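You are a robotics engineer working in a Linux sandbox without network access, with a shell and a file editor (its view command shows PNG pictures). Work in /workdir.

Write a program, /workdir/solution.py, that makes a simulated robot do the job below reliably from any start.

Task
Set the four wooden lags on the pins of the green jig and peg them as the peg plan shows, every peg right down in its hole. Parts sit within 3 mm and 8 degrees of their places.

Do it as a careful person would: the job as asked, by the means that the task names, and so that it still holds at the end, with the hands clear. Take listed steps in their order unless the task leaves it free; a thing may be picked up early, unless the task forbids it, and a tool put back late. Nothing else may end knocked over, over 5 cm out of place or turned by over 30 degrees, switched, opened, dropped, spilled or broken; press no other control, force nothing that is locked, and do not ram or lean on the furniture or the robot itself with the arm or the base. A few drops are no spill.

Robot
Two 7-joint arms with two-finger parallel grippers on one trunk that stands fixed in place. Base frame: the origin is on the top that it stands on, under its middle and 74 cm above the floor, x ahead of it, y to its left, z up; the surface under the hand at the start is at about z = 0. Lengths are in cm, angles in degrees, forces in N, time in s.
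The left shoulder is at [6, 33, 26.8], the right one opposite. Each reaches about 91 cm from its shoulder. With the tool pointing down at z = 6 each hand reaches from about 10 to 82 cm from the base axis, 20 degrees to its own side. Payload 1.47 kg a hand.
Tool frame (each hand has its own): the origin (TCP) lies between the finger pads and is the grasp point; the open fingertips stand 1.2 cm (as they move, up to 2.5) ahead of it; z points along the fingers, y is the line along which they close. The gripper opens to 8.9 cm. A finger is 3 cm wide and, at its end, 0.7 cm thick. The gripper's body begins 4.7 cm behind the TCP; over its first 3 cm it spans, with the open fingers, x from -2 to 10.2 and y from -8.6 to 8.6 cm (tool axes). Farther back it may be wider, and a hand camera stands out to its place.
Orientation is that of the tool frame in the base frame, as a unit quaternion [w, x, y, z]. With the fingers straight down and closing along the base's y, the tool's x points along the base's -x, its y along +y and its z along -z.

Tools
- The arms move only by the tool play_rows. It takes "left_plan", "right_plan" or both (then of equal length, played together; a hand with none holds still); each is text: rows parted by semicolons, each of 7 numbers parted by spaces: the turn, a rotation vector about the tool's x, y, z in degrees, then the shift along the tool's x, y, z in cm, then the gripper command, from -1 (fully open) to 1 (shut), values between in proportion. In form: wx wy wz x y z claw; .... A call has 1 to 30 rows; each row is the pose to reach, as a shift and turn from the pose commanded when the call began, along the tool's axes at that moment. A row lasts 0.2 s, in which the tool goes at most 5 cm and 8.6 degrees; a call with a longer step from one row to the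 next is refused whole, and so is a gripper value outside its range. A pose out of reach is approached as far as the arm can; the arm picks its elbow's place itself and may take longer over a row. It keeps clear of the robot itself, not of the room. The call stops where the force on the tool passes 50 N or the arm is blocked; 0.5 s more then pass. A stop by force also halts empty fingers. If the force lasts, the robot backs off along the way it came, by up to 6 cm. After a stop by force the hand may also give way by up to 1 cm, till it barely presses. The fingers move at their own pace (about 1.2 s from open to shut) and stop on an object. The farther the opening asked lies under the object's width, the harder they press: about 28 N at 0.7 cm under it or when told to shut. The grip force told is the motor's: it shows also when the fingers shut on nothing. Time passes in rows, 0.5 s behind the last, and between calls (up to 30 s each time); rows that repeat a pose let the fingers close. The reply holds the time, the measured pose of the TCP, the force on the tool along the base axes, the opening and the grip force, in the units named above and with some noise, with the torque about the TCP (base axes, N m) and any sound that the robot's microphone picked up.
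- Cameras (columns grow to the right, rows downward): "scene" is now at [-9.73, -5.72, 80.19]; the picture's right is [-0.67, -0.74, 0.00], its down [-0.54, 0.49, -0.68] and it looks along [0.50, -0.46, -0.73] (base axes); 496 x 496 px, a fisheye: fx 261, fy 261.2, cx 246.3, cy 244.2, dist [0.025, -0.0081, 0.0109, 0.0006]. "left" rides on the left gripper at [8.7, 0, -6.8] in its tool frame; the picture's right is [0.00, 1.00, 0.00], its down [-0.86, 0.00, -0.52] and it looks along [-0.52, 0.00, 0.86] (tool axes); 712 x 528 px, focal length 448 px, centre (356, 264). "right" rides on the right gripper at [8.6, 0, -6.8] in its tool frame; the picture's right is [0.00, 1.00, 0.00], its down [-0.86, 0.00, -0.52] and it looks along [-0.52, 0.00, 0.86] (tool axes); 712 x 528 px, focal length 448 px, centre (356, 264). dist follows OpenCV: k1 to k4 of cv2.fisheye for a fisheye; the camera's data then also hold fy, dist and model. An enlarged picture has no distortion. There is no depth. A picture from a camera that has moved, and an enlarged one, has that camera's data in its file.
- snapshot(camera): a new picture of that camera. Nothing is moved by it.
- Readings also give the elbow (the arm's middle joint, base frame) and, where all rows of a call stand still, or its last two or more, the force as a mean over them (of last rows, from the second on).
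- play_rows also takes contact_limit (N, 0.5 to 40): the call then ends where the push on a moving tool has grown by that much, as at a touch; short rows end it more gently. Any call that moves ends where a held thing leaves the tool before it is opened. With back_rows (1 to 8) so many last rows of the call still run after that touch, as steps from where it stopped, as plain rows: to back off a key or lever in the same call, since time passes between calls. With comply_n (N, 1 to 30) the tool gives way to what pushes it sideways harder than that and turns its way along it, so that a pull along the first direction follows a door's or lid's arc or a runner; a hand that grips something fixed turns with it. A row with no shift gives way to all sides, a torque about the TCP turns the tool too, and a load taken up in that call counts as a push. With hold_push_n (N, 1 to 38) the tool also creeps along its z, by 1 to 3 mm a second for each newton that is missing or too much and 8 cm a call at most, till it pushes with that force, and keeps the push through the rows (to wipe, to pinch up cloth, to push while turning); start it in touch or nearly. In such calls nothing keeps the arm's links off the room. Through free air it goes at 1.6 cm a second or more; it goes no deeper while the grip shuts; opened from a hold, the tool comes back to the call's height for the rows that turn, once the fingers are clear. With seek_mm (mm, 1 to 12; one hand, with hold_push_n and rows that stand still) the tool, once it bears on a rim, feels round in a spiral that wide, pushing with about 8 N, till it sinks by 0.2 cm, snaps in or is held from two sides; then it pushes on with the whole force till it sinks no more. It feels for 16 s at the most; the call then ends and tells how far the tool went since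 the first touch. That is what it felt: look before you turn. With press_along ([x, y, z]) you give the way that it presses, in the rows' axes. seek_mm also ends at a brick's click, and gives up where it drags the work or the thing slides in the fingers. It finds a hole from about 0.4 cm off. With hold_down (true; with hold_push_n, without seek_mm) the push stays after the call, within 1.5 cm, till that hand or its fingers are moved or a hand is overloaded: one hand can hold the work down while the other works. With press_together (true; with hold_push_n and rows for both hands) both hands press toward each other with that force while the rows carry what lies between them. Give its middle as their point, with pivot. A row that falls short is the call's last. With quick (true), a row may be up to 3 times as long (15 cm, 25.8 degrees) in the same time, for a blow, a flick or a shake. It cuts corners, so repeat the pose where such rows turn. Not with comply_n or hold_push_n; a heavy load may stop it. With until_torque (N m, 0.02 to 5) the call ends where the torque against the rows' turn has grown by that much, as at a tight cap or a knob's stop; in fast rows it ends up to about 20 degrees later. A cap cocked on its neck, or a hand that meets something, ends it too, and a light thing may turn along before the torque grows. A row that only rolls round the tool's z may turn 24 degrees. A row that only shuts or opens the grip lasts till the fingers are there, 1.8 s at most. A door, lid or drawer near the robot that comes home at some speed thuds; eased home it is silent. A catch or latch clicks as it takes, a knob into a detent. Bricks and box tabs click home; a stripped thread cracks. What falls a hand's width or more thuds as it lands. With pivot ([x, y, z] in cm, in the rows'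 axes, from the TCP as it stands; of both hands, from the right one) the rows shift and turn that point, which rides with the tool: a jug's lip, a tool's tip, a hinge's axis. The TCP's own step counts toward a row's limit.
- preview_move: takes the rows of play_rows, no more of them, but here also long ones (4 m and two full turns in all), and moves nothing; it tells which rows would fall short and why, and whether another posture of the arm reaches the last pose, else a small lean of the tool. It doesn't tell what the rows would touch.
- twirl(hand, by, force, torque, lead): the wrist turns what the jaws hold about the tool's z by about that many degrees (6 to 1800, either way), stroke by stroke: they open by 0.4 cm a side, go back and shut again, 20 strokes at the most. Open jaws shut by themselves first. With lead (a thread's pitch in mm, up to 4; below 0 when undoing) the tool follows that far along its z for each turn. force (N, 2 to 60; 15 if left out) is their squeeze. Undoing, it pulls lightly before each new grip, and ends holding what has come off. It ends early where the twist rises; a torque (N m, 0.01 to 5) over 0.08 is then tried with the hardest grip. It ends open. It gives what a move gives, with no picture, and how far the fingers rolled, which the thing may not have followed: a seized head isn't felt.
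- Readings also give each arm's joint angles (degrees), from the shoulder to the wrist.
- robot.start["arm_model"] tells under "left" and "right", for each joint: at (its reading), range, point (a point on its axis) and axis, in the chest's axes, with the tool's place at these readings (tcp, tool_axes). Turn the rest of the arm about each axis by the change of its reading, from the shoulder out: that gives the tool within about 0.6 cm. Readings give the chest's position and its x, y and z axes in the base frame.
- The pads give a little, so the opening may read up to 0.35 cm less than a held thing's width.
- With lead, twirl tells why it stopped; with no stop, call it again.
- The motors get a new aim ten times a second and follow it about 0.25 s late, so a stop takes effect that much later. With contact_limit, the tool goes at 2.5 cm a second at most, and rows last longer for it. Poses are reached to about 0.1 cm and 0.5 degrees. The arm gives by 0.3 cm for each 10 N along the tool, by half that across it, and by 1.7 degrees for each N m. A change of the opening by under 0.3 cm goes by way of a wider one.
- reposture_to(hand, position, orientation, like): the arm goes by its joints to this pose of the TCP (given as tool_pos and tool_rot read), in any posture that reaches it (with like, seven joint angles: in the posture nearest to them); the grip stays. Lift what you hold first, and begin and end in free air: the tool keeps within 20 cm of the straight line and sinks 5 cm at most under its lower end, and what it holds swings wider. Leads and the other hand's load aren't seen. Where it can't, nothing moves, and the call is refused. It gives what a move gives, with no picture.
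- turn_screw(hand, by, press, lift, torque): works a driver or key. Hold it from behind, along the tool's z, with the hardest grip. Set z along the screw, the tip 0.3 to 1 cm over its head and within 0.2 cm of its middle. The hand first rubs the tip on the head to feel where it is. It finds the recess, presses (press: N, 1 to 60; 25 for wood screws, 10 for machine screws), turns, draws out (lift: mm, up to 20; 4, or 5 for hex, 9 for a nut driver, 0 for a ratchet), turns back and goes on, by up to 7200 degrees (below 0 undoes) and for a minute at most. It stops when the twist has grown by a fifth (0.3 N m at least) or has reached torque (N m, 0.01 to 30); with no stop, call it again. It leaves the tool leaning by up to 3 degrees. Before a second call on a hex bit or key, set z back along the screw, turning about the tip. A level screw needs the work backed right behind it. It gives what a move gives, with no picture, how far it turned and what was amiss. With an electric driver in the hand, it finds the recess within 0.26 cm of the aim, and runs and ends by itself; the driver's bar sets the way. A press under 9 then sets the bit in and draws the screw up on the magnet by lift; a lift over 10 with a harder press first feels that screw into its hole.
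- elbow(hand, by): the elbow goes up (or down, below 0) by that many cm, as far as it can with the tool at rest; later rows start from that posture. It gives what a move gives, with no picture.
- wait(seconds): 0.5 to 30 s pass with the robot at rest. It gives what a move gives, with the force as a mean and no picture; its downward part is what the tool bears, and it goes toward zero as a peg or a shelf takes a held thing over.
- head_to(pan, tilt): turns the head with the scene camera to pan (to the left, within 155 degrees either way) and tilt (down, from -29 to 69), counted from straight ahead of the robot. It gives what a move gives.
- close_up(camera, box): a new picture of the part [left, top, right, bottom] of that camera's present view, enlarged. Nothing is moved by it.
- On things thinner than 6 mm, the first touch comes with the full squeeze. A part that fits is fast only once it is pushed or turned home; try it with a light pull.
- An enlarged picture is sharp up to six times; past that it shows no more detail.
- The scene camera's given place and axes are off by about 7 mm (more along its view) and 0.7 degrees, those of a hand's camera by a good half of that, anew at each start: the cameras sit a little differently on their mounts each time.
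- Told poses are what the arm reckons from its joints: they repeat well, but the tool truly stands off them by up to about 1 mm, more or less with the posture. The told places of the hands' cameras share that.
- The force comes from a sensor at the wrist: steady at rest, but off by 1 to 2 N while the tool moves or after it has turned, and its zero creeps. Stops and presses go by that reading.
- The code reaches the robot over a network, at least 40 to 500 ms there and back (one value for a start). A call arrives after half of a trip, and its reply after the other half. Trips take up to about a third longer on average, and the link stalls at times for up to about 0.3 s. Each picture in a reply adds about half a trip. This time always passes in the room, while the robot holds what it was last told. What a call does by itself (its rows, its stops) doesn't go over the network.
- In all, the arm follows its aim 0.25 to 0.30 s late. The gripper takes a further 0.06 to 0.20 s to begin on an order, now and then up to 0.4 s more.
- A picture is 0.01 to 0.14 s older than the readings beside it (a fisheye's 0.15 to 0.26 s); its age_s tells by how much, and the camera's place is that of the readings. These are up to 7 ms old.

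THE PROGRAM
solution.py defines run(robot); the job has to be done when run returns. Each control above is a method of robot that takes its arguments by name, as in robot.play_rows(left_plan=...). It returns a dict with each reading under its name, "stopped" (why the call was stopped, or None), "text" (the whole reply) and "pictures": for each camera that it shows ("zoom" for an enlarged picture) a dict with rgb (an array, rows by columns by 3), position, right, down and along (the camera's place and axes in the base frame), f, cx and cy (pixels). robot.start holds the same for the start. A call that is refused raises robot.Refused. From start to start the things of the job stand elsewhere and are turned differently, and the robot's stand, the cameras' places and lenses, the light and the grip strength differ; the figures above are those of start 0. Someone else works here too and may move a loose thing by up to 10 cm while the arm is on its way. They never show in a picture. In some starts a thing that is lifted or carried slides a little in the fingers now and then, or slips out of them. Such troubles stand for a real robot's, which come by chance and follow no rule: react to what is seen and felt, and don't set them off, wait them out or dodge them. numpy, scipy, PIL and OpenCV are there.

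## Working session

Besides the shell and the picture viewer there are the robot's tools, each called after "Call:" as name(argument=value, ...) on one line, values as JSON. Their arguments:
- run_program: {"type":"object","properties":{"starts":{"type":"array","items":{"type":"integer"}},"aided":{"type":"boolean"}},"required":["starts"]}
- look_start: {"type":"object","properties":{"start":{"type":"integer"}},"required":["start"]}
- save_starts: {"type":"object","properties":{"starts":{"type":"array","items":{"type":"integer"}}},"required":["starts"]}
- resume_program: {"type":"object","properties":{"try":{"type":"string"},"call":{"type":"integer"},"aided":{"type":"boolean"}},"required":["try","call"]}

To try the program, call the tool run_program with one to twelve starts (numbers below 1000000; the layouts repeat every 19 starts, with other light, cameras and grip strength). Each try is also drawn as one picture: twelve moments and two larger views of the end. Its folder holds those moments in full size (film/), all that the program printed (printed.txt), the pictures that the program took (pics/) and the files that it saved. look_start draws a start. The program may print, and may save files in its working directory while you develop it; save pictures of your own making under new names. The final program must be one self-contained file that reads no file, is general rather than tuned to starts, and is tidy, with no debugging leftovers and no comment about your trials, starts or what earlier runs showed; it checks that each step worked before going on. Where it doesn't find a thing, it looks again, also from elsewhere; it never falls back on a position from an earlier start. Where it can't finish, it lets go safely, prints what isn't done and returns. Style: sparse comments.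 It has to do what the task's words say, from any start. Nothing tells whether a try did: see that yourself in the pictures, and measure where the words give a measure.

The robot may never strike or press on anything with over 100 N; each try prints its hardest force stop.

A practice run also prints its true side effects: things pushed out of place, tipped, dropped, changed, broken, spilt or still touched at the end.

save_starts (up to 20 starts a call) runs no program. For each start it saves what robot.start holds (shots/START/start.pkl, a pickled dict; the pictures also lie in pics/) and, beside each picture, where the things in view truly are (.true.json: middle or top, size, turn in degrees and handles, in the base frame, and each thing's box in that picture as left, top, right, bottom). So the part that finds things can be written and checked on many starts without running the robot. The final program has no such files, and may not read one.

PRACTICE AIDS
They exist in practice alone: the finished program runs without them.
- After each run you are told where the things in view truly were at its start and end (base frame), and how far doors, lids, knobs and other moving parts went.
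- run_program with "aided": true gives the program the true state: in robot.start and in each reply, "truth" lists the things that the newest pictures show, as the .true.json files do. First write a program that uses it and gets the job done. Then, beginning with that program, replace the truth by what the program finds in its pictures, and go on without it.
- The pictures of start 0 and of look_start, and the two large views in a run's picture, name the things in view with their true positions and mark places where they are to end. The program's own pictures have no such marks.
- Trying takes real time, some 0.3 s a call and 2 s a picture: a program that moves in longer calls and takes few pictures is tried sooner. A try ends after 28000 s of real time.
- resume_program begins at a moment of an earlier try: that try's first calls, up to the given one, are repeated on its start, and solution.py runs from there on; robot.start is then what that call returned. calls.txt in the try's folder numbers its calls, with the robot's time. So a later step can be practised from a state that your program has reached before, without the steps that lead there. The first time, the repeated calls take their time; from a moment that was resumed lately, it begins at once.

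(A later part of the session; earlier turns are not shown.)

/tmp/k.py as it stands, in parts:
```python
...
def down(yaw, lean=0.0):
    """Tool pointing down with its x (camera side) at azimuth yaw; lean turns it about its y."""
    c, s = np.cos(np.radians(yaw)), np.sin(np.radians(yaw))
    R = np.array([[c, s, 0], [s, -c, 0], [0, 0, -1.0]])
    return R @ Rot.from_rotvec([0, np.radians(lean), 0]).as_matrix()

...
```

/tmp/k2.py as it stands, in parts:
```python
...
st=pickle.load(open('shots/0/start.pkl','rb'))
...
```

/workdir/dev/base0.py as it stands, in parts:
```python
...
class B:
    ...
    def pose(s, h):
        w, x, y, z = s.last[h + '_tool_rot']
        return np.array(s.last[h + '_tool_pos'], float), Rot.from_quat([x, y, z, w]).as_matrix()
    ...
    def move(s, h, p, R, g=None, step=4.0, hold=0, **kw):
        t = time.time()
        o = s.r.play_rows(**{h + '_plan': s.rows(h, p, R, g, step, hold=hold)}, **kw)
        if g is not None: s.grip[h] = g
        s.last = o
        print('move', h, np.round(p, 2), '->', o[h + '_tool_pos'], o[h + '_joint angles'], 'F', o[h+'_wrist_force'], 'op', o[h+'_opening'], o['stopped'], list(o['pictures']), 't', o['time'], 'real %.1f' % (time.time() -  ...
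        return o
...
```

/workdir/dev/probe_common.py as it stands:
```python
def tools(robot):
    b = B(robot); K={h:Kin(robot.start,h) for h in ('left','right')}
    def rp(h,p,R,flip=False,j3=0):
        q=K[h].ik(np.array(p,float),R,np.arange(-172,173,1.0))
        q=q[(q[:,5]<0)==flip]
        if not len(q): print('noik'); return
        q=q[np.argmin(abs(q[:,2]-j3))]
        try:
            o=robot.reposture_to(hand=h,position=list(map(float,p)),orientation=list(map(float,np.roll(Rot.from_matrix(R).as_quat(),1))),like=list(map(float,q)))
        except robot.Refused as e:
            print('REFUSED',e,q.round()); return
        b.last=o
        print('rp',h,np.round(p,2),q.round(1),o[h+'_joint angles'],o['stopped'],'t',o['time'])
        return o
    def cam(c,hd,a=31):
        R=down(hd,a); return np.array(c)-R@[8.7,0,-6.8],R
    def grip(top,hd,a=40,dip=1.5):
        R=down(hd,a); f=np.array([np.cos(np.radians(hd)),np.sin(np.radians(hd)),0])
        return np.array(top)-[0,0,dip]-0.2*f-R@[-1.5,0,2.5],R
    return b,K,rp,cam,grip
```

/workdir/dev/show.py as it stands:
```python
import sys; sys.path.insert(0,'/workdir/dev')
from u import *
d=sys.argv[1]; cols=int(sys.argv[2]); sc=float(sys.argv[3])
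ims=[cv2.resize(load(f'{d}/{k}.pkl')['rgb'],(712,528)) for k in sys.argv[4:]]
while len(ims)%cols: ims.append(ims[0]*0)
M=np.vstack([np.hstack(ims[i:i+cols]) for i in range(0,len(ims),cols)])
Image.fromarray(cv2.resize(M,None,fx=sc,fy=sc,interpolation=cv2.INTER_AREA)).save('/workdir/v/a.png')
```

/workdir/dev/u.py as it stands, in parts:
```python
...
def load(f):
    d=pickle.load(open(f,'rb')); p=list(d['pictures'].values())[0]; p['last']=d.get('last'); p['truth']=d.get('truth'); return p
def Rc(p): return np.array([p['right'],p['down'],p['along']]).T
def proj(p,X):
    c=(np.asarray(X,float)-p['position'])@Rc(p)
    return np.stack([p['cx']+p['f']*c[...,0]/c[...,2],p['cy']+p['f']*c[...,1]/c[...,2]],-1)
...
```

View /workdir/v/a.png

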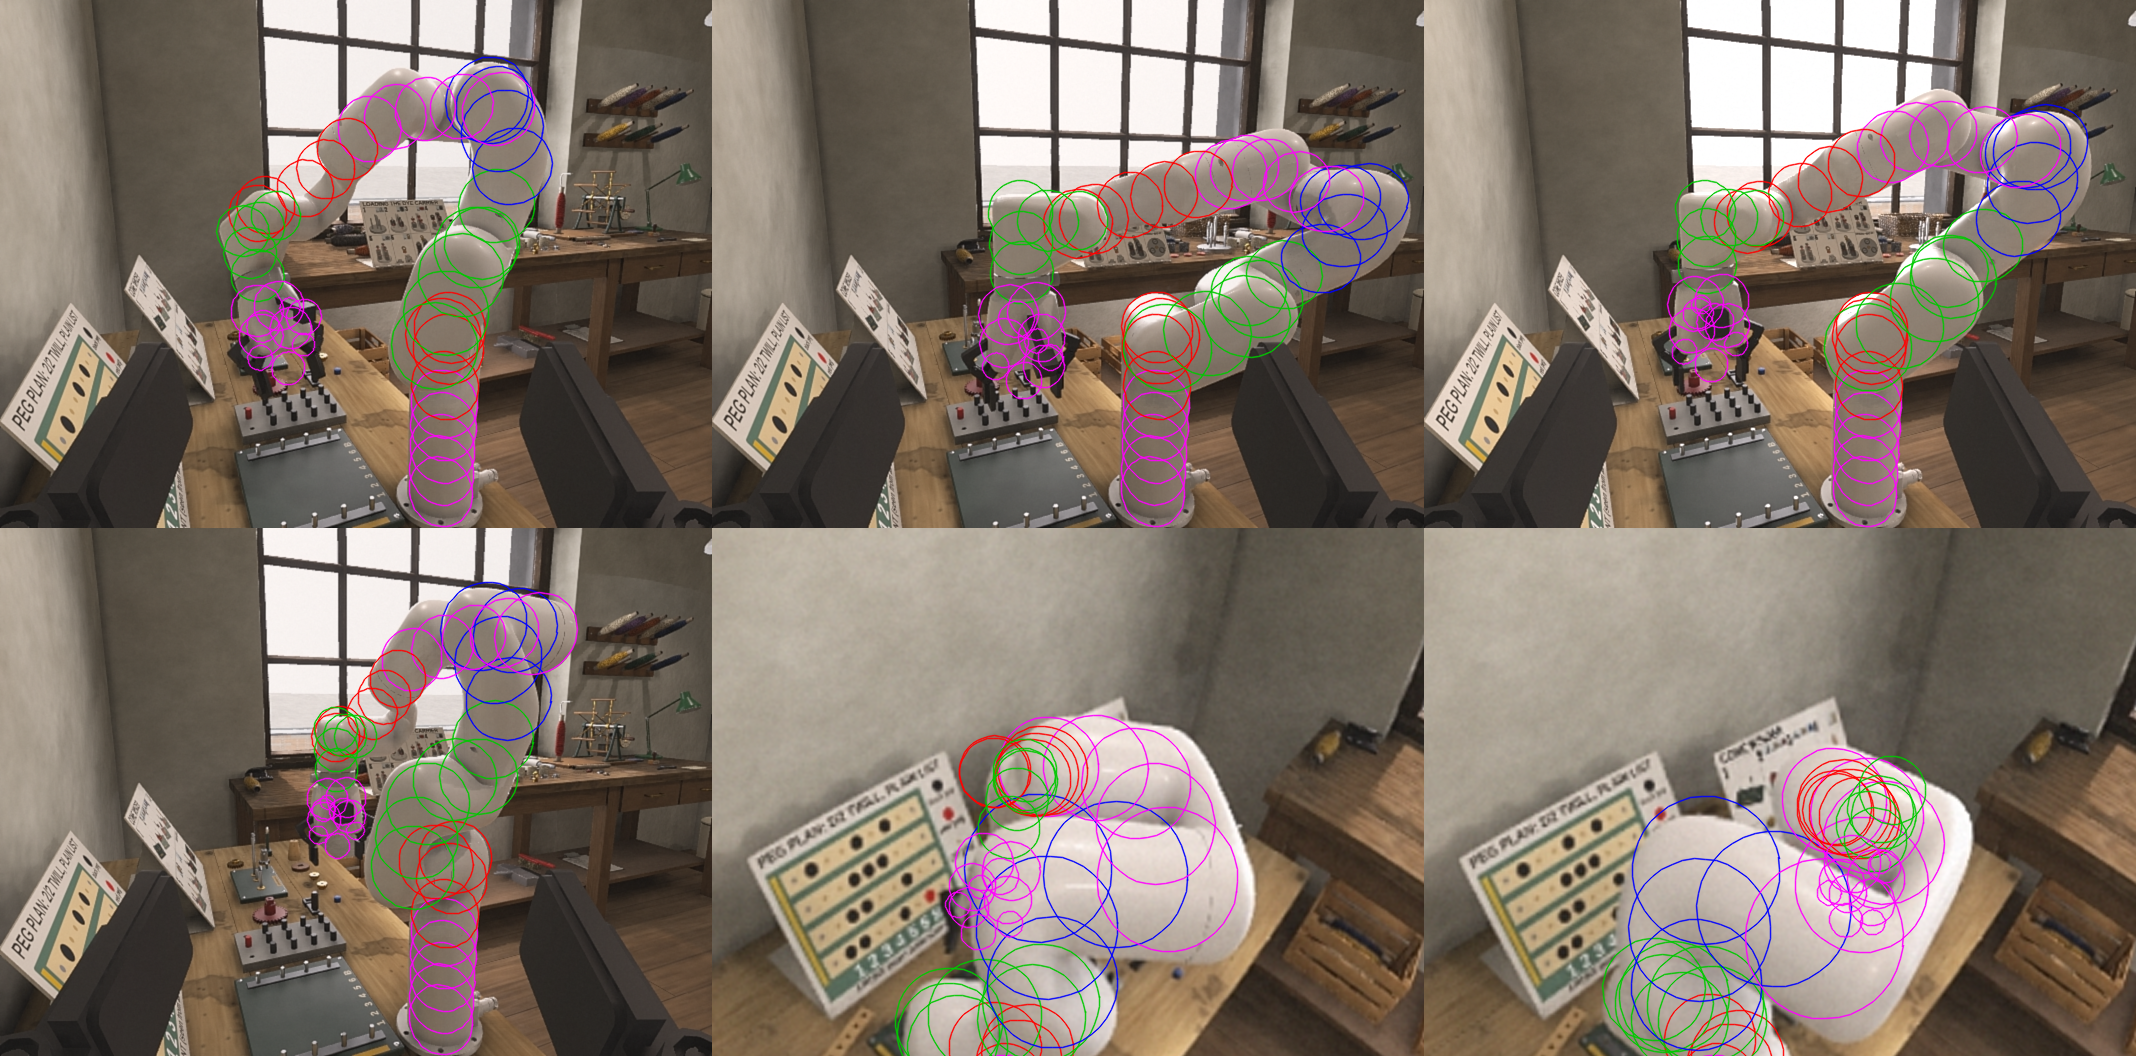

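```bash
cd /workdir; cat dev/base0.py dev/kin0.py dev/probe_common.py > solution.py; cat >> solution.py <<'E'
import re
def run(robot):
    b,K,rp,cam,grip=tools(robot)
    log=[]
    for g in (0.7,0.25,-0.2):
      for a in (25,40,55):
        for hd in (90,110,130,150,170):
            if g<0.5 and hd in (110,150): continue
            if not rp('right',*grip([24,-33,10],hd,a),j3=-15): continue
            b.move('right',*b.pose('right'),g,hold=3)
            for z in (3.5,6.5,9.5):
                xs=21-0.2*np.arange(30)
                pts=[grip([x,-33,z],hd,a)[0] for x in xs]
                P,R=b.pose('right')
                rows=';'.join(' '.join('%.3f'%v for v in [0,0,0,*(R.T@(p-P)),g]) for p in pts)
                t=robot.preview_move(right_plan=rows)['text']
                m=re.search(r'row (\d+)',t); k=int(m.group(1)) if m else 31
                print('SCAN',g,a,hd,z,'last ok %.1f'%(21-0.2*(k-2)),t[t.find('('):][:60])
                log.append((g,a,hd,z,21-0.2*(k-2),t))
    pickle.dump(log,open('log.pkl','wb'))
    print('.'*1500)
E
```

```text
(no output)
```

Call:
run_program(starts=[0])

```text
start 0: the program ran to its end; ended at 130 s after 165 calls; force stops 0; side effects: none; picture: runs/007_start0/film.png
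truly, at the start (base frame, cm): dobby lag middle [8.2, -15.8, 0.7], turned -84.0 degrees; black peg middle [13.0, -60.5, 2.2], turned -90.0 degrees; black peg middle [13.0, -64.5, 2.2], turned -90.0 degrees; black peg middle [13.0, -68.5, 2.2], turned -90.0 degrees; red peg middle [29.0, -64.5, 2.2], turned -90.0 degrees; dobby lag middle [18.1, -14.0, 0.7], turned -93.0 degrees; black peg middle [17.0, -60.5, 2.2], turned -90.0 degrees; black peg middle [17.0, -64.5, 2.2], turned -90.0 degrees; black peg middle [17.0, -68.5, 2.2], turned -90.0 degrees; dobby lag middle [25.7, -18.2, 0.7], turned -91.0 degrees; black peg middle [21.0, -60.5, 2.2], turned -90.0 degrees; black peg middle [21.0, -64.5, 2.2], turned -90.0 degrees; black peg middle [21.0, -68.5, 2.2], turned -90.0 degrees; dobby lag middle [33.9, -24.4, 0.7], turned -72.0 degrees; black peg middle [25.0, -60.5, 2.2], turned -90.0 degrees; black peg middle [25.0, -64.5, 2.2], turned -90.0 degrees
truly, at the end (base frame, cm): dobby lag middle [8.2, -15.8, 0.7], turned -84.0 degrees; dobby lag middle [18.1, -14.0, 0.7], turned -93.0 degrees; dobby lag middle [25.7, -18.2, 0.7], turned -91.0 degrees; dobby lag middle [33.9, -24.4, 0.7], turned -72.0 degrees; peg plan middle [50.7, -49.5, 13.3], turned -87.0 degrees
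.0, 18.6, 86.1, -168.2] None t 119.8
move right [ 24.9  -34.08  11.17] -> [24.86, -34.08, 11.15] [-23.0, 2.0, -4.3, 145.1, 18.7, 86.0, -168.1] F [-0.3, 0.0, 0.3] op 5.36 None [] t 121.2 real 1.1
SCAN -0.2 55 130 3.5 last ok 17.6 (row 19: the arm would meet the robot's body; short by 0.3 c
SCAN -0.2 55 130 6.5 last ok 17.6 (row 19: the arm would meet the robot's body; short by 0.3 c
SCAN -0.2 55 130 9.5 last ok 16.4 (row 25: the arm would meet the robot's body; short by 0.5 c
rp right [ 25.37 -33.24  11.16] [ 54.6  15.5 -60.6 137.   11.7  91.6 172. ] [58.0, 16.7, -63.9, 137.1, 12.6, 91.9, 170.8] None t 128.8
move right [ 25.35 -33.21  11.21] -> [25.34, -33.21, 11.21] [58.0, 16.8, -63.9, 137.1, 12.6, 91.9, 170.8] F [0.2, 0.3, -0.2] op 5.36 None [] t 130.2 real 2.2
SCAN -0.2 55 170 3.5 last ok 15.6 (row 29: the arm would meet the robot's body; short by 0.3 c
SCAN -0.2 55 170 6.5 last ok 15.6 (row 29: the arm would meet the robot's body; short by 0.3 c
SCAN -0.2 55 170 9.5 last ok 15.2 h
.........................................................................................................................................................................................................................................................................................................................................................................................................................................................................................................................................................................................................................................................................................................................................................................................................................................................................................................................................................................................................................................................................................................................................................................................................................................................................................................................................................................................................................................................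...................................................................................................
```

```bash
cd /workdir; grep 'SCAN\|REFUSED\|noik' runs/007_start0/printed.txt | sed "s/SCAN//;s/last ok//;s/(row [0-9]*://;s/the arm would meet the robot's//;s/; short.*//;s/at its end.*//" | paste - - -
```

```text
 0.7 25 90 3.5  20.0   body	 0.7 25 90 6.5  19.0   body	 0.7 25 90 9.5  19.0   body
 0.7 25 110 3.5  18.6   body	 0.7 25 110 6.5  17.6   body	 0.7 25 110 9.5  17.6   body
 0.7 25 130 3.5  16.8   body	 0.7 25 130 6.5  16.8   body	 0.7 25 130 9.5  16.4   body
 0.7 25 150 3.5  18.6   body	 0.7 25 150 6.5  18.0   body	 0.7 25 150 9.5  18.0   body
 0.7 25 170 3.5  19.4   body	 0.7 25 170 6.5  18.6   body	 0.7 25 170 9.5  18.4   body
 0.7 40 90 3.5  19.4   body	 0.7 40 90 6.5  18.4   body	 0.7 40 90 9.5  18.4   body
 0.7 40 110 3.5  17.0   body	 0.7 40 110 6.5  16.4   body	 0.7 40 110 9.5  16.0   body
 0.7 40 130 3.5  16.6   body	 0.7 40 130 6.5  16.6   body	 0.7 40 130 9.5  15.8   body
 0.7 40 150 3.5  16.8   body	 0.7 40 150 6.5  16.8   body	 0.7 40 150 9.5  15.8   body
 0.7 40 170 3.5  16.6   body	 0.7 40 170 6.5  16.6   body	 0.7 40 170 9.5  15.4   body
 0.7 55 90 3.5  18.6   body	 0.7 55 90 6.5  17.6   body	 0.7 55 90 9.5  17.6   body
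 0.7 55 110 3.5  16.4   body	 0.7 55 110 6.5  16.2   body	 0.7 55 110 9.5  15.6   body
 0.7 55 130 3.5  16.2   body	 0.7 55 130 6.5  16.2   body	 0.7 55 130 9.5  15.6   body
 0.7 55 150 3.5  16.2   body	 0.7 55 150 6.5  16.2  joint 7 	 0.7 55 150 9.5  15.2 h
 0.7 55 170 3.5  16.0   body	 0.7 55 170 6.5  16.0   body	 0.7 55 170 9.5  15.2 h
 0.25 25 90 3.5  20.6   body	 0.25 25 90 6.5  19.8   body	 0.25 25 90 9.5  19.8   body
 0.25 25 130 3.5  17.6   body	 0.25 25 130 6.5  17.6   body	 0.25 25 130 9.5  17.2   body
 0.25 25 170 3.5  19.4   body	 0.25 25 170 6.5  18.6   body	 0.25 25 170 9.5  18.4   body
 0.25 40 90 3.5  20.2   body	 0.25 40 90 6.5  19.2   body	 0.25 40 90 9.5  19.2   body
 0.25 40 130 3.5  17.4   body	 0.25 40 130 6.5  17.4   body	 0.25 40 130 9.5  16.4   body
 0.25 40 170 3.5  16.4   body	 0.25 40 170 6.5  16.4   body	 0.25 40 170 9.5  15.4   body
 0.25 55 90 3.5  19.0   body	 0.25 55 90 6.5  18.0   body	 0.25 55 90 9.5  18.0   body
 0.25 55 130 3.5  17.0   body	 0.25 55 130 6.5  17.0   body	 0.25 55 130 9.5  16.0   body
 0.25 55 170 3.5  16.0   body	 0.25 55 170 6.5  16.0   body	 0.25 55 170 9.5  15.2 h
 -0.2 25 90 3.5  20.8   body	 -0.2 25 90 6.5  20.4   body	 -0.2 25 90 9.5  20.6   body
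 -0.2 25 130 3.5  18.4   body	 -0.2 25 130 6.5  18.4   body	 -0.2 25 130 9.5  17.4   body
 -0.2 25 170 3.5  19.4   body	 -0.2 25 170 6.5  18.6   body	 -0.2 25 170 9.5  18.4   body
 -0.2 40 90 3.5  20.6   body	 -0.2 40 90 6.5  19.8   body	 -0.2 40 90 9.5  19.8   body
 -0.2 40 130 3.5  18.0   body	 -0.2 40 130 6.5  18.0   body	 -0.2 40 130 9.5  17.0   body
 -0.2 40 170 3.5  16.2   body	 -0.2 40 170 6.5  16.2   body	 -0.2 40 170 9.5  15.2 h
 -0.2 55 90 3.5  19.4   body	 -0.2 55 90 6.5  18.4   body	 -0.2 55 90 9.5  18.4   body
 -0.2 55 130 3.5  17.6   body	 -0.2 55 130 6.5  17.6   body	 -0.2 55 130 9.5  16.4   body
 -0.2 55 170 3.5  15.6   body	 -0.2 55 170 6.5  15.6   body	 -0.2 55 170 9.5  15.2 h
```

```bash
cd /workdir; cat dev/base0.py > /tmp/k.py; cat >> /tmp/k.py <<'E'
from scipy.optimize import least_squares
np.set_printoptions(precision=2,suppress=True,linewidth=150)
log=[l for l in pickle.load(open('runs/007_start0/log.pkl','rb')) if 'body' in l[5]]
def pts(v,w):
    h=w/2; P=[]
    for s in (1,-1):
        for x in (1,-1):
            P+=[(1.5*x,s*(h+0.7),2.5),(1.5*x,s*h,2.5),(1.5*x,s*(h+v[3]),0.2),(1.5*x,s*(h+v[4]),-1.8),(v[11]*x,s*(h+v[5]),-3.6),(v[12]*x,s*(v[6]+h*v[13]),-5.5),(2*x,s*v[7],-4.7),(2.5*x,s*v[7],-13)]
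        P+=[(v[8],s*1.4,-7.3),(v[9],s*1.4,-5.6)]
    return np.array(P)
def clear(v,l):
    g,a,hd,z,x,_=l; R=down(hd,a); f=np.array([np.cos(np.radians(hd)),np.sin(np.radians(hd)),0])
    p=np.array([x-0.1,-33,z-1.5])-0.2*f-R@[-1.5,0,2.5]
    X=p+pts(v,(1-g)*4.45)@R.T; r=np.hypot(X[:,0]-6,X[:,1]+33)
    return min(np.hypot(np.maximum(r-v[0],0),np.maximum(X[:,2]-v[1],0)).min()-v[10],(r-v[2]).min()-v[10])
v0=np.array([6.5,5.5,4.7,1.3,2.2,4.0,5.0,5.3,10.5,9,2,1.2,1,0.7])
for t in range(3):
  s=least_squares(lambda v:np.r_[[clear(v,l) for l in log],0.15*(v-v0)],v0+np.random.randn(len(v0))*.2*t,loss='soft_l1',f_scale=0.2)
  print(s.x,s.cost)
print(s.fun[:len(log)])
E
python3 /tmp/k.py; python3 dev/show.py runs/005_start0 2 1.2 lz lz2 ../004_start0/r-1.0 ../005_start10/p3z
```

```text
[ 6.19  7.29  5.12  1.87  2.2   4.63  5.5   5.5   8.79  8.38  1.92 -0.    1.37  0.73] 1.9432473785498152
[5.91 7.18 4.78 1.61 2.42 4.87 4.81 5.72 9.26 8.46 2.21 0.   0.8  0.6 ] 2.1029593562388107
[5.81 7.41 4.8  0.87 2.65 4.93 4.69 4.99 9.1  8.3  2.3  0.   0.69 0.43] 2.1474838819316266
[ 0.42  0.34  0.34  0.38 -0.04 -0.04 -0.23 -0.11 -0.47  0.28 -0.31 -0.31  0.79 -0.01 -0.21  0.16  0.23  0.23  0.06  0.26 -0.08  0.03  0.03  0.21
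  0.1   0.1   0.08  0.15  0.15 -0.04  0.05  0.23  0.23  0.32  0.25  0.27 -0.02 -0.02  0.38  0.01  0.13  0.13  0.05  0.14  0.14 -0.04 -0.03  0.25
  0.79 -0.01 -0.21 -0.02  0.05  0.05  0.03  0.03  0.04 -0.06 -0.06 -0.04 -0.45 -0.25 -0.25  0.01  0.01  0.02  0.13  0.13 -0.68 -0.25 -0.05 -0.
 -0.   -0.04  0.79 -0.01 -0.21 -0.58 -0.31 -0.31 -0.11 -0.11 -0.11 -0.2  -0.2  -0.94 -0.7  -0.7  -0.1  -0.1  -0.28 -0.2  -0.2 ]
```

View /workdir/v/a.png

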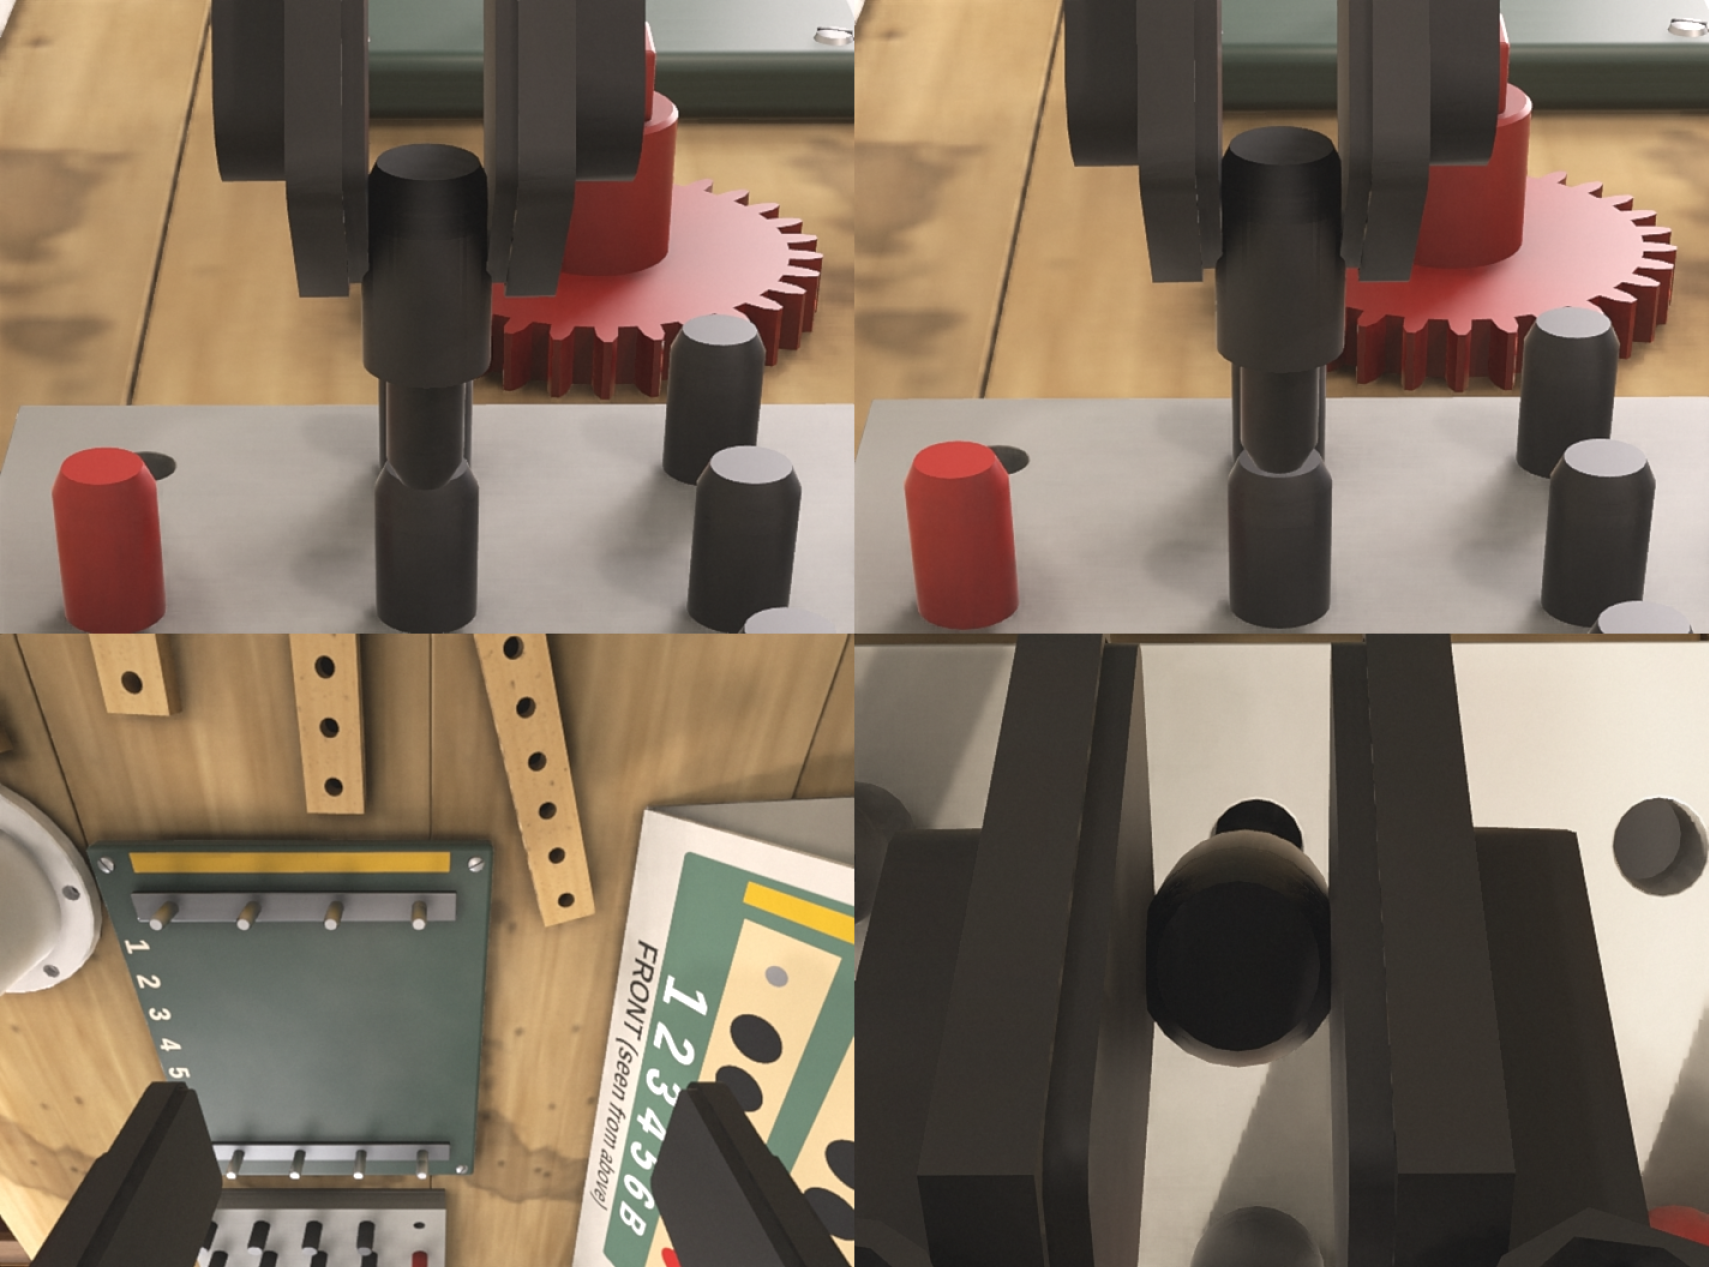

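```bash
cd /workdir; cat > dev/ba.py <<'E'
import sys; sys.path.insert(0,'dev')
from u import *
from scipy.optimize import least_squares
from scipy.ndimage import map_coordinates, gaussian_filter, gaussian_filter1d
run=sys.argv[1]
P0=[load(f'{run}/{k}.pkl') for k in 'j0 j1 j2 j3 j4 j5 j6 p0 p1 p3'.split()]
for p in P0: p['cx']-=.5;p['cy']-=.5
def corr(p,d):
    q=dict(p); R=Rc(p); U,_,V=np.linalg.svd(R); R=U@V; q['position']=p['position']+R@d[:3]; R=R@Rot.from_rotvec(d[3:6]/57.3).as_matrix()
    q['right'],q['down'],q['along']=R.T; q['f']=p['f']*(1+d[6]/100); return q
def samp(im,uv): return map_coordinates(im,[uv[...,1],uv[...,0]],order=1,mode='nearest')
def vis(p,X,m=14):
    u,v=proj(p,X); op=p['last']['right_opening']
    return m<u<712-m and m<v<528-m and (v<322 or (op>8 and 215<u<495))
def blob(p,X,h):
    g=np.arange(-h,h,.02); G=X+np.stack([*np.meshgrid(g,g),np.zeros((len(g),)*2)],-1)
    a=samp(p['rgb'][...,0].astype(float),proj(p,G)); lo,hi=np.percentile(a,[30,98])
    m=(a>(lo+hi)/2).astype(np.uint8); n,l,st,c=cv2.connectedComponentsWithStats(m)
    k=[i for i in range(1,n) if st[i,0]>0 and st[i,1]>0 and st[i,0]+st[i,2]<len(g) and st[i,1]+st[i,3]<len(g) and st[i,4]>300]
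    if not k: return None,0
    k=max(k,key=lambda i:st[i,4]); return proj(p,G[l==k].mean(0)),st[k,4]*4e-4
def circ(p,X,r,sg):
    im=p['rgb'][...,1].astype(float); t=np.linspace(0,6.283,40,endpoint=False); N=np.stack([np.cos(t),np.sin(t),0*t],1)
    g=np.arange(-.4,.41,.03); O=X+np.stack([*np.meshgrid(g,g),np.zeros((len(g),)*2)],-1).reshape(-1,1,3)
    s=np.tanh(sg*(samp(im,proj(p,O+N*(r+.04)))-samp(im,proj(p,O+N*(r-.04))))/20).mean(1); X=O[s.argmax(),0].copy()
    if s.max()<.6: return None,0
    for it in range(3):
        rr=r+np.arange(-.12,.121,.005); a=samp(im,proj(p,X+N[:,None]*rr[:,None])); d=sg*gaussian_filter1d(a,5,order=1,axis=1); e=rr[d.argmax(1)]
        x=least_squares(lambda v:N[:,:2]@v[:2]+v[2]-e,[0,0,r],loss='cauchy',f_scale=.012).x; X[:2]+=x[:2]; r=x[2]
    return proj(p,X),r
def corner(p,X,sx,sy,ch,lx=2.,ly=.8):
    im=p['rgb'].astype(float)@ch; X=X.copy()
    for it,w in enumerate((.45,.15,.15)):
      for ax,s,so,L in ((0,sx,sy,ly),(1,sy,sx,lx)):
        n=np.eye(3)[ax]*s; t=-np.eye(3)[1-ax]*so; rr=np.arange(-w,w,.005)
        a=samp(im,proj(p,X+np.linspace(.2,L,12)[:,None,None]*t+rr[:,None]*n)); e=rr[(-gaussian_filter1d(a,6,order=1,axis=1)).argmax(1)]; X+=n*np.median(e)
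    return proj(p,X),0
F=[('d%d'%i,np.array([13.6,-36.2-2.25*i,1.2]),lambda p,X:blob(p,X,1.15)) for i in range(7)]
F+=[('s',np.array([22.8+7.85*sx,-31.3+.5*sy,1.2]),lambda p,X,sx=sx,sy=sy:corner(p,X,sx,sy,[1,0,0])) for sx in(-1,1) for sy in (-1,1)]
F+=[('pin',np.array([16.5+4.2*i,y,4.0]),lambda p,X:circ(p,X,.25,-1)) for y in (-33.7,-52.3) for i in range(4)]
F+=[('rk',np.array([29,y,1.8]),lambda p,X:circ(p,X,.42,1)) for y in (-60.5,-68.5)]
T=json.load(open(f"shots/{run.split('start')[1]}/pics/000_scene.true.json"))['things']
for t in T:
    if 'lag' in t['name'] and t['centre'][0]>15:
        a=np.radians(t['yaw']); F+=[('h%.1f'%s,np.array(t['centre'])+[s*np.cos(a),s*np.sin(a),.7],lambda p,X:circ(p,X,.41,1)) for s in (9.25,6.75,4.5,2.25,0)]
X=np.array([f[1] for f in F]); d=np.zeros(8)
for it in range(3):
    obs=[]
    for i,p in enumerate(P0):
        q=corr(p,d)
        for j,f in enumerate(F):
            if vis(q,X[j]):
                uv,r=f[2](q,X[j])
                if uv is not None: obs.append((i,j,uv,r))
    I=np.array([o[0] for o in obs]);J=np.array([o[1] for o in obs]);UV=np.array([o[2] for o in obs]); X0=X.copy()
    def res(v):
        X=v[8:].reshape(-1,3); e=np.zeros_like(UV)
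        for i,p in enumerate(P0):
            uv=proj(corr(p,v[:8]),X[J[I==i]]); c=uv-[356,264]; e[I==i]=uv+c*v[7]*.01*(c**2).sum(1)[:,None]/448**2-UV[I==i]
        return np.r_[e.ravel(),.2*(X-X0).ravel(),v[6:8]*float(sys.argv[2])]
    s=least_squares(res,np.r_[d,X.ravel()],loss='soft_l1',f_scale=.5,max_nfev=40); d=s.x[:8]; X=s.x[8:].reshape(-1,3)
e=s.fun[:UV.size].reshape(-1,2); print(d,np.median(abs(e)))
for i in range(len(P0)): print(i,(I==i).sum(),np.median(e[I==i],0),e[I==i].std(0))
for j,f in enumerate(F):
    if (J==j).sum()>1: print(f[0],X[j],(J==j).sum(),'%.3f'%np.median([o[3] for o in obs if o[1]==j]),'%.2f'%np.median(np.hypot(*e[J==j].T)))
pickle.dump(d,open(run+'/cal.pkl','wb'))
E
python3 dev/ba.py runs/005_start0 0.1 > /tmp/a; python3 dev/ba.py runs/005_start10 0.1 > /tmp/b; paste /tmp/a /tmp/b | expand -t 70
```

```text
[-0.169 -0.319  0.755  0.119 -0.16   0.015 -0.17   0.118] 0.1268707876281212                                                                [ 0.338 -0.202  0.294  0.418 -0.174 -0.029 -0.195 -0.181] 0.23218577565072707
0 23 [-0.06  -0.107] [1.095 1.011]                                    0 13 [-0.495  0.015] [0.329 0.342]
1 5 [ 0.067 -0.028] [0.158 0.073]                                     1 6 [0.392 0.217] [0.094 0.256]
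2 9 [-0.1    0.129] [0.215 2.213]                                     2 9 [-0.   -0.17] [0.301 0.124]
3 17 [ 0.118 -0.008] [0.233 0.157]                                    3 11 [0.75 0.04] [0.465 0.16 ]
4 17 [ 0.1   -0.112] [2.063 0.225]                                    4 13 [-0.028 -0.188] [0.229 0.55 ]
5 26 [-0.01   0.043] [1.119 1.614]                                    5 23 [0. 0.] [1.902 0.223]
6 2 [-0.079 -0.259] [0.105 0.256]                                     6 4 [-0.19  -0.382] [0.191 0.236]
7 7 [-0.025  0.029] [0.148 0.055]                                     7 7 [-0.403 -0.12 ] [0.163 0.079]
8 6 [-0.376 -0.01 ] [0.507 0.115]                                     8 6 [0.424 0.154] [0.292 0.144]
9 7 [0.151 0.242] [0.226 0.185]                                       9 8 [-0.307  0.068] [0.167 0.109]
d0 [ 13.982 -36.118   1.308] 4 0.492 0.19                             d0 [ 14.159 -36.048   1.233] 4 0.495 0.78
d1 [ 13.997 -38.416   1.305] 3 0.610 0.16                             d1 [ 14.149 -38.336   1.257] 3 0.631 0.50
d2 [ 14.027 -40.749   1.316] 4 0.617 0.13                             d2 [ 14.189 -40.663   1.224] 4 0.636 0.58
d3 [ 14.019 -43.073   1.324] 4 0.625 0.15                             d3 [ 14.199 -42.978   1.238] 5 0.640 0.49
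d4 [ 14.053 -45.311   1.323] 7 0.662 0.27                             d4 [ 14.218 -45.208   1.23 ] 7 0.692 0.52
d5 [ 14.027 -47.588   1.323] 8 0.668 0.28                             d5 [ 14.183 -47.492   1.219] 8 0.702 0.51
d6 [ 14.04  -49.869   1.33 ] 7 0.912 0.37                             d6 [ 14.173 -49.77    1.187] 7 0.946 0.42
s [ 15.112 -31.826   1.283] 2 0.000 0.34                              s [ 15.296 -31.777   1.242] 3 0.000 0.37
s [ 15.127 -30.814   1.31 ] 2 0.000 0.22                              s [ 15.294 -30.751   1.241] 3 0.000 0.54
s [ 30.558 -31.188  -0.251] 4 0.000 4.39                              s [ 30.847 -31.839   1.425] 4 0.000 0.27
s [ 30.567 -30.235  -0.322] 4 0.000 6.13                              s [ 30.848 -30.822   1.426] 4 0.000 0.35
pin [ 16.58  -33.622   3.374] 4 0.280 0.64                            pin [ 16.86  -33.595   3.526] 3 0.274 0.66
pin [ 20.819 -33.634   3.458] 5 0.278 0.36                            pin [ 25.164 -33.637   3.716] 2 0.233 3.00
pin [ 25.025 -33.642   3.468] 5 0.278 0.32                            pin [ 16.756 -52.333   3.35 ] 7 0.279 0.57
pin [ 29.217 -33.652   3.494] 5 0.277 0.50                            pin [ 20.97  -52.334   3.349] 9 0.279 0.40
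pin [ 16.618 -52.419   3.484] 6 0.283 0.42                            pin [ 25.176 -52.334   3.363] 8 0.278 0.68
pin [ 20.811 -52.432   3.518] 8 0.282 0.24                            pin [ 29.409 -52.328   3.366] 5 0.278 0.57
pin [ 25.001 -52.44    3.527] 8 0.282 0.21                            rk [ 29.125 -60.482   1.655] 2 0.453 0.79
pin [ 29.191 -52.443   3.534] 6 0.281 0.34                            h9.2 [ 23.812 -26.849   1.556] 2 0.417 0.26
rk [ 28.897 -60.563   1.91 ] 2 0.446 0.04                             
h9.2 [ 17.507 -23.398   1.478] 2 0.403 0.03                           
h9.2 [ 25.44  -27.702   1.535] 3 0.413 0.17                           
h9.2 [ 36.728 -33.357   1.419] 2 0.419 0.06                           
h4.5 [ 35.201 -28.837   1.544] 2 0.400 0.21                           
h2.2 [ 34.493 -26.665   1.561] 2 0.396 0.24                           
h0.0 [ 33.809 -24.471   1.542] 2 0.397 0.21                           
```

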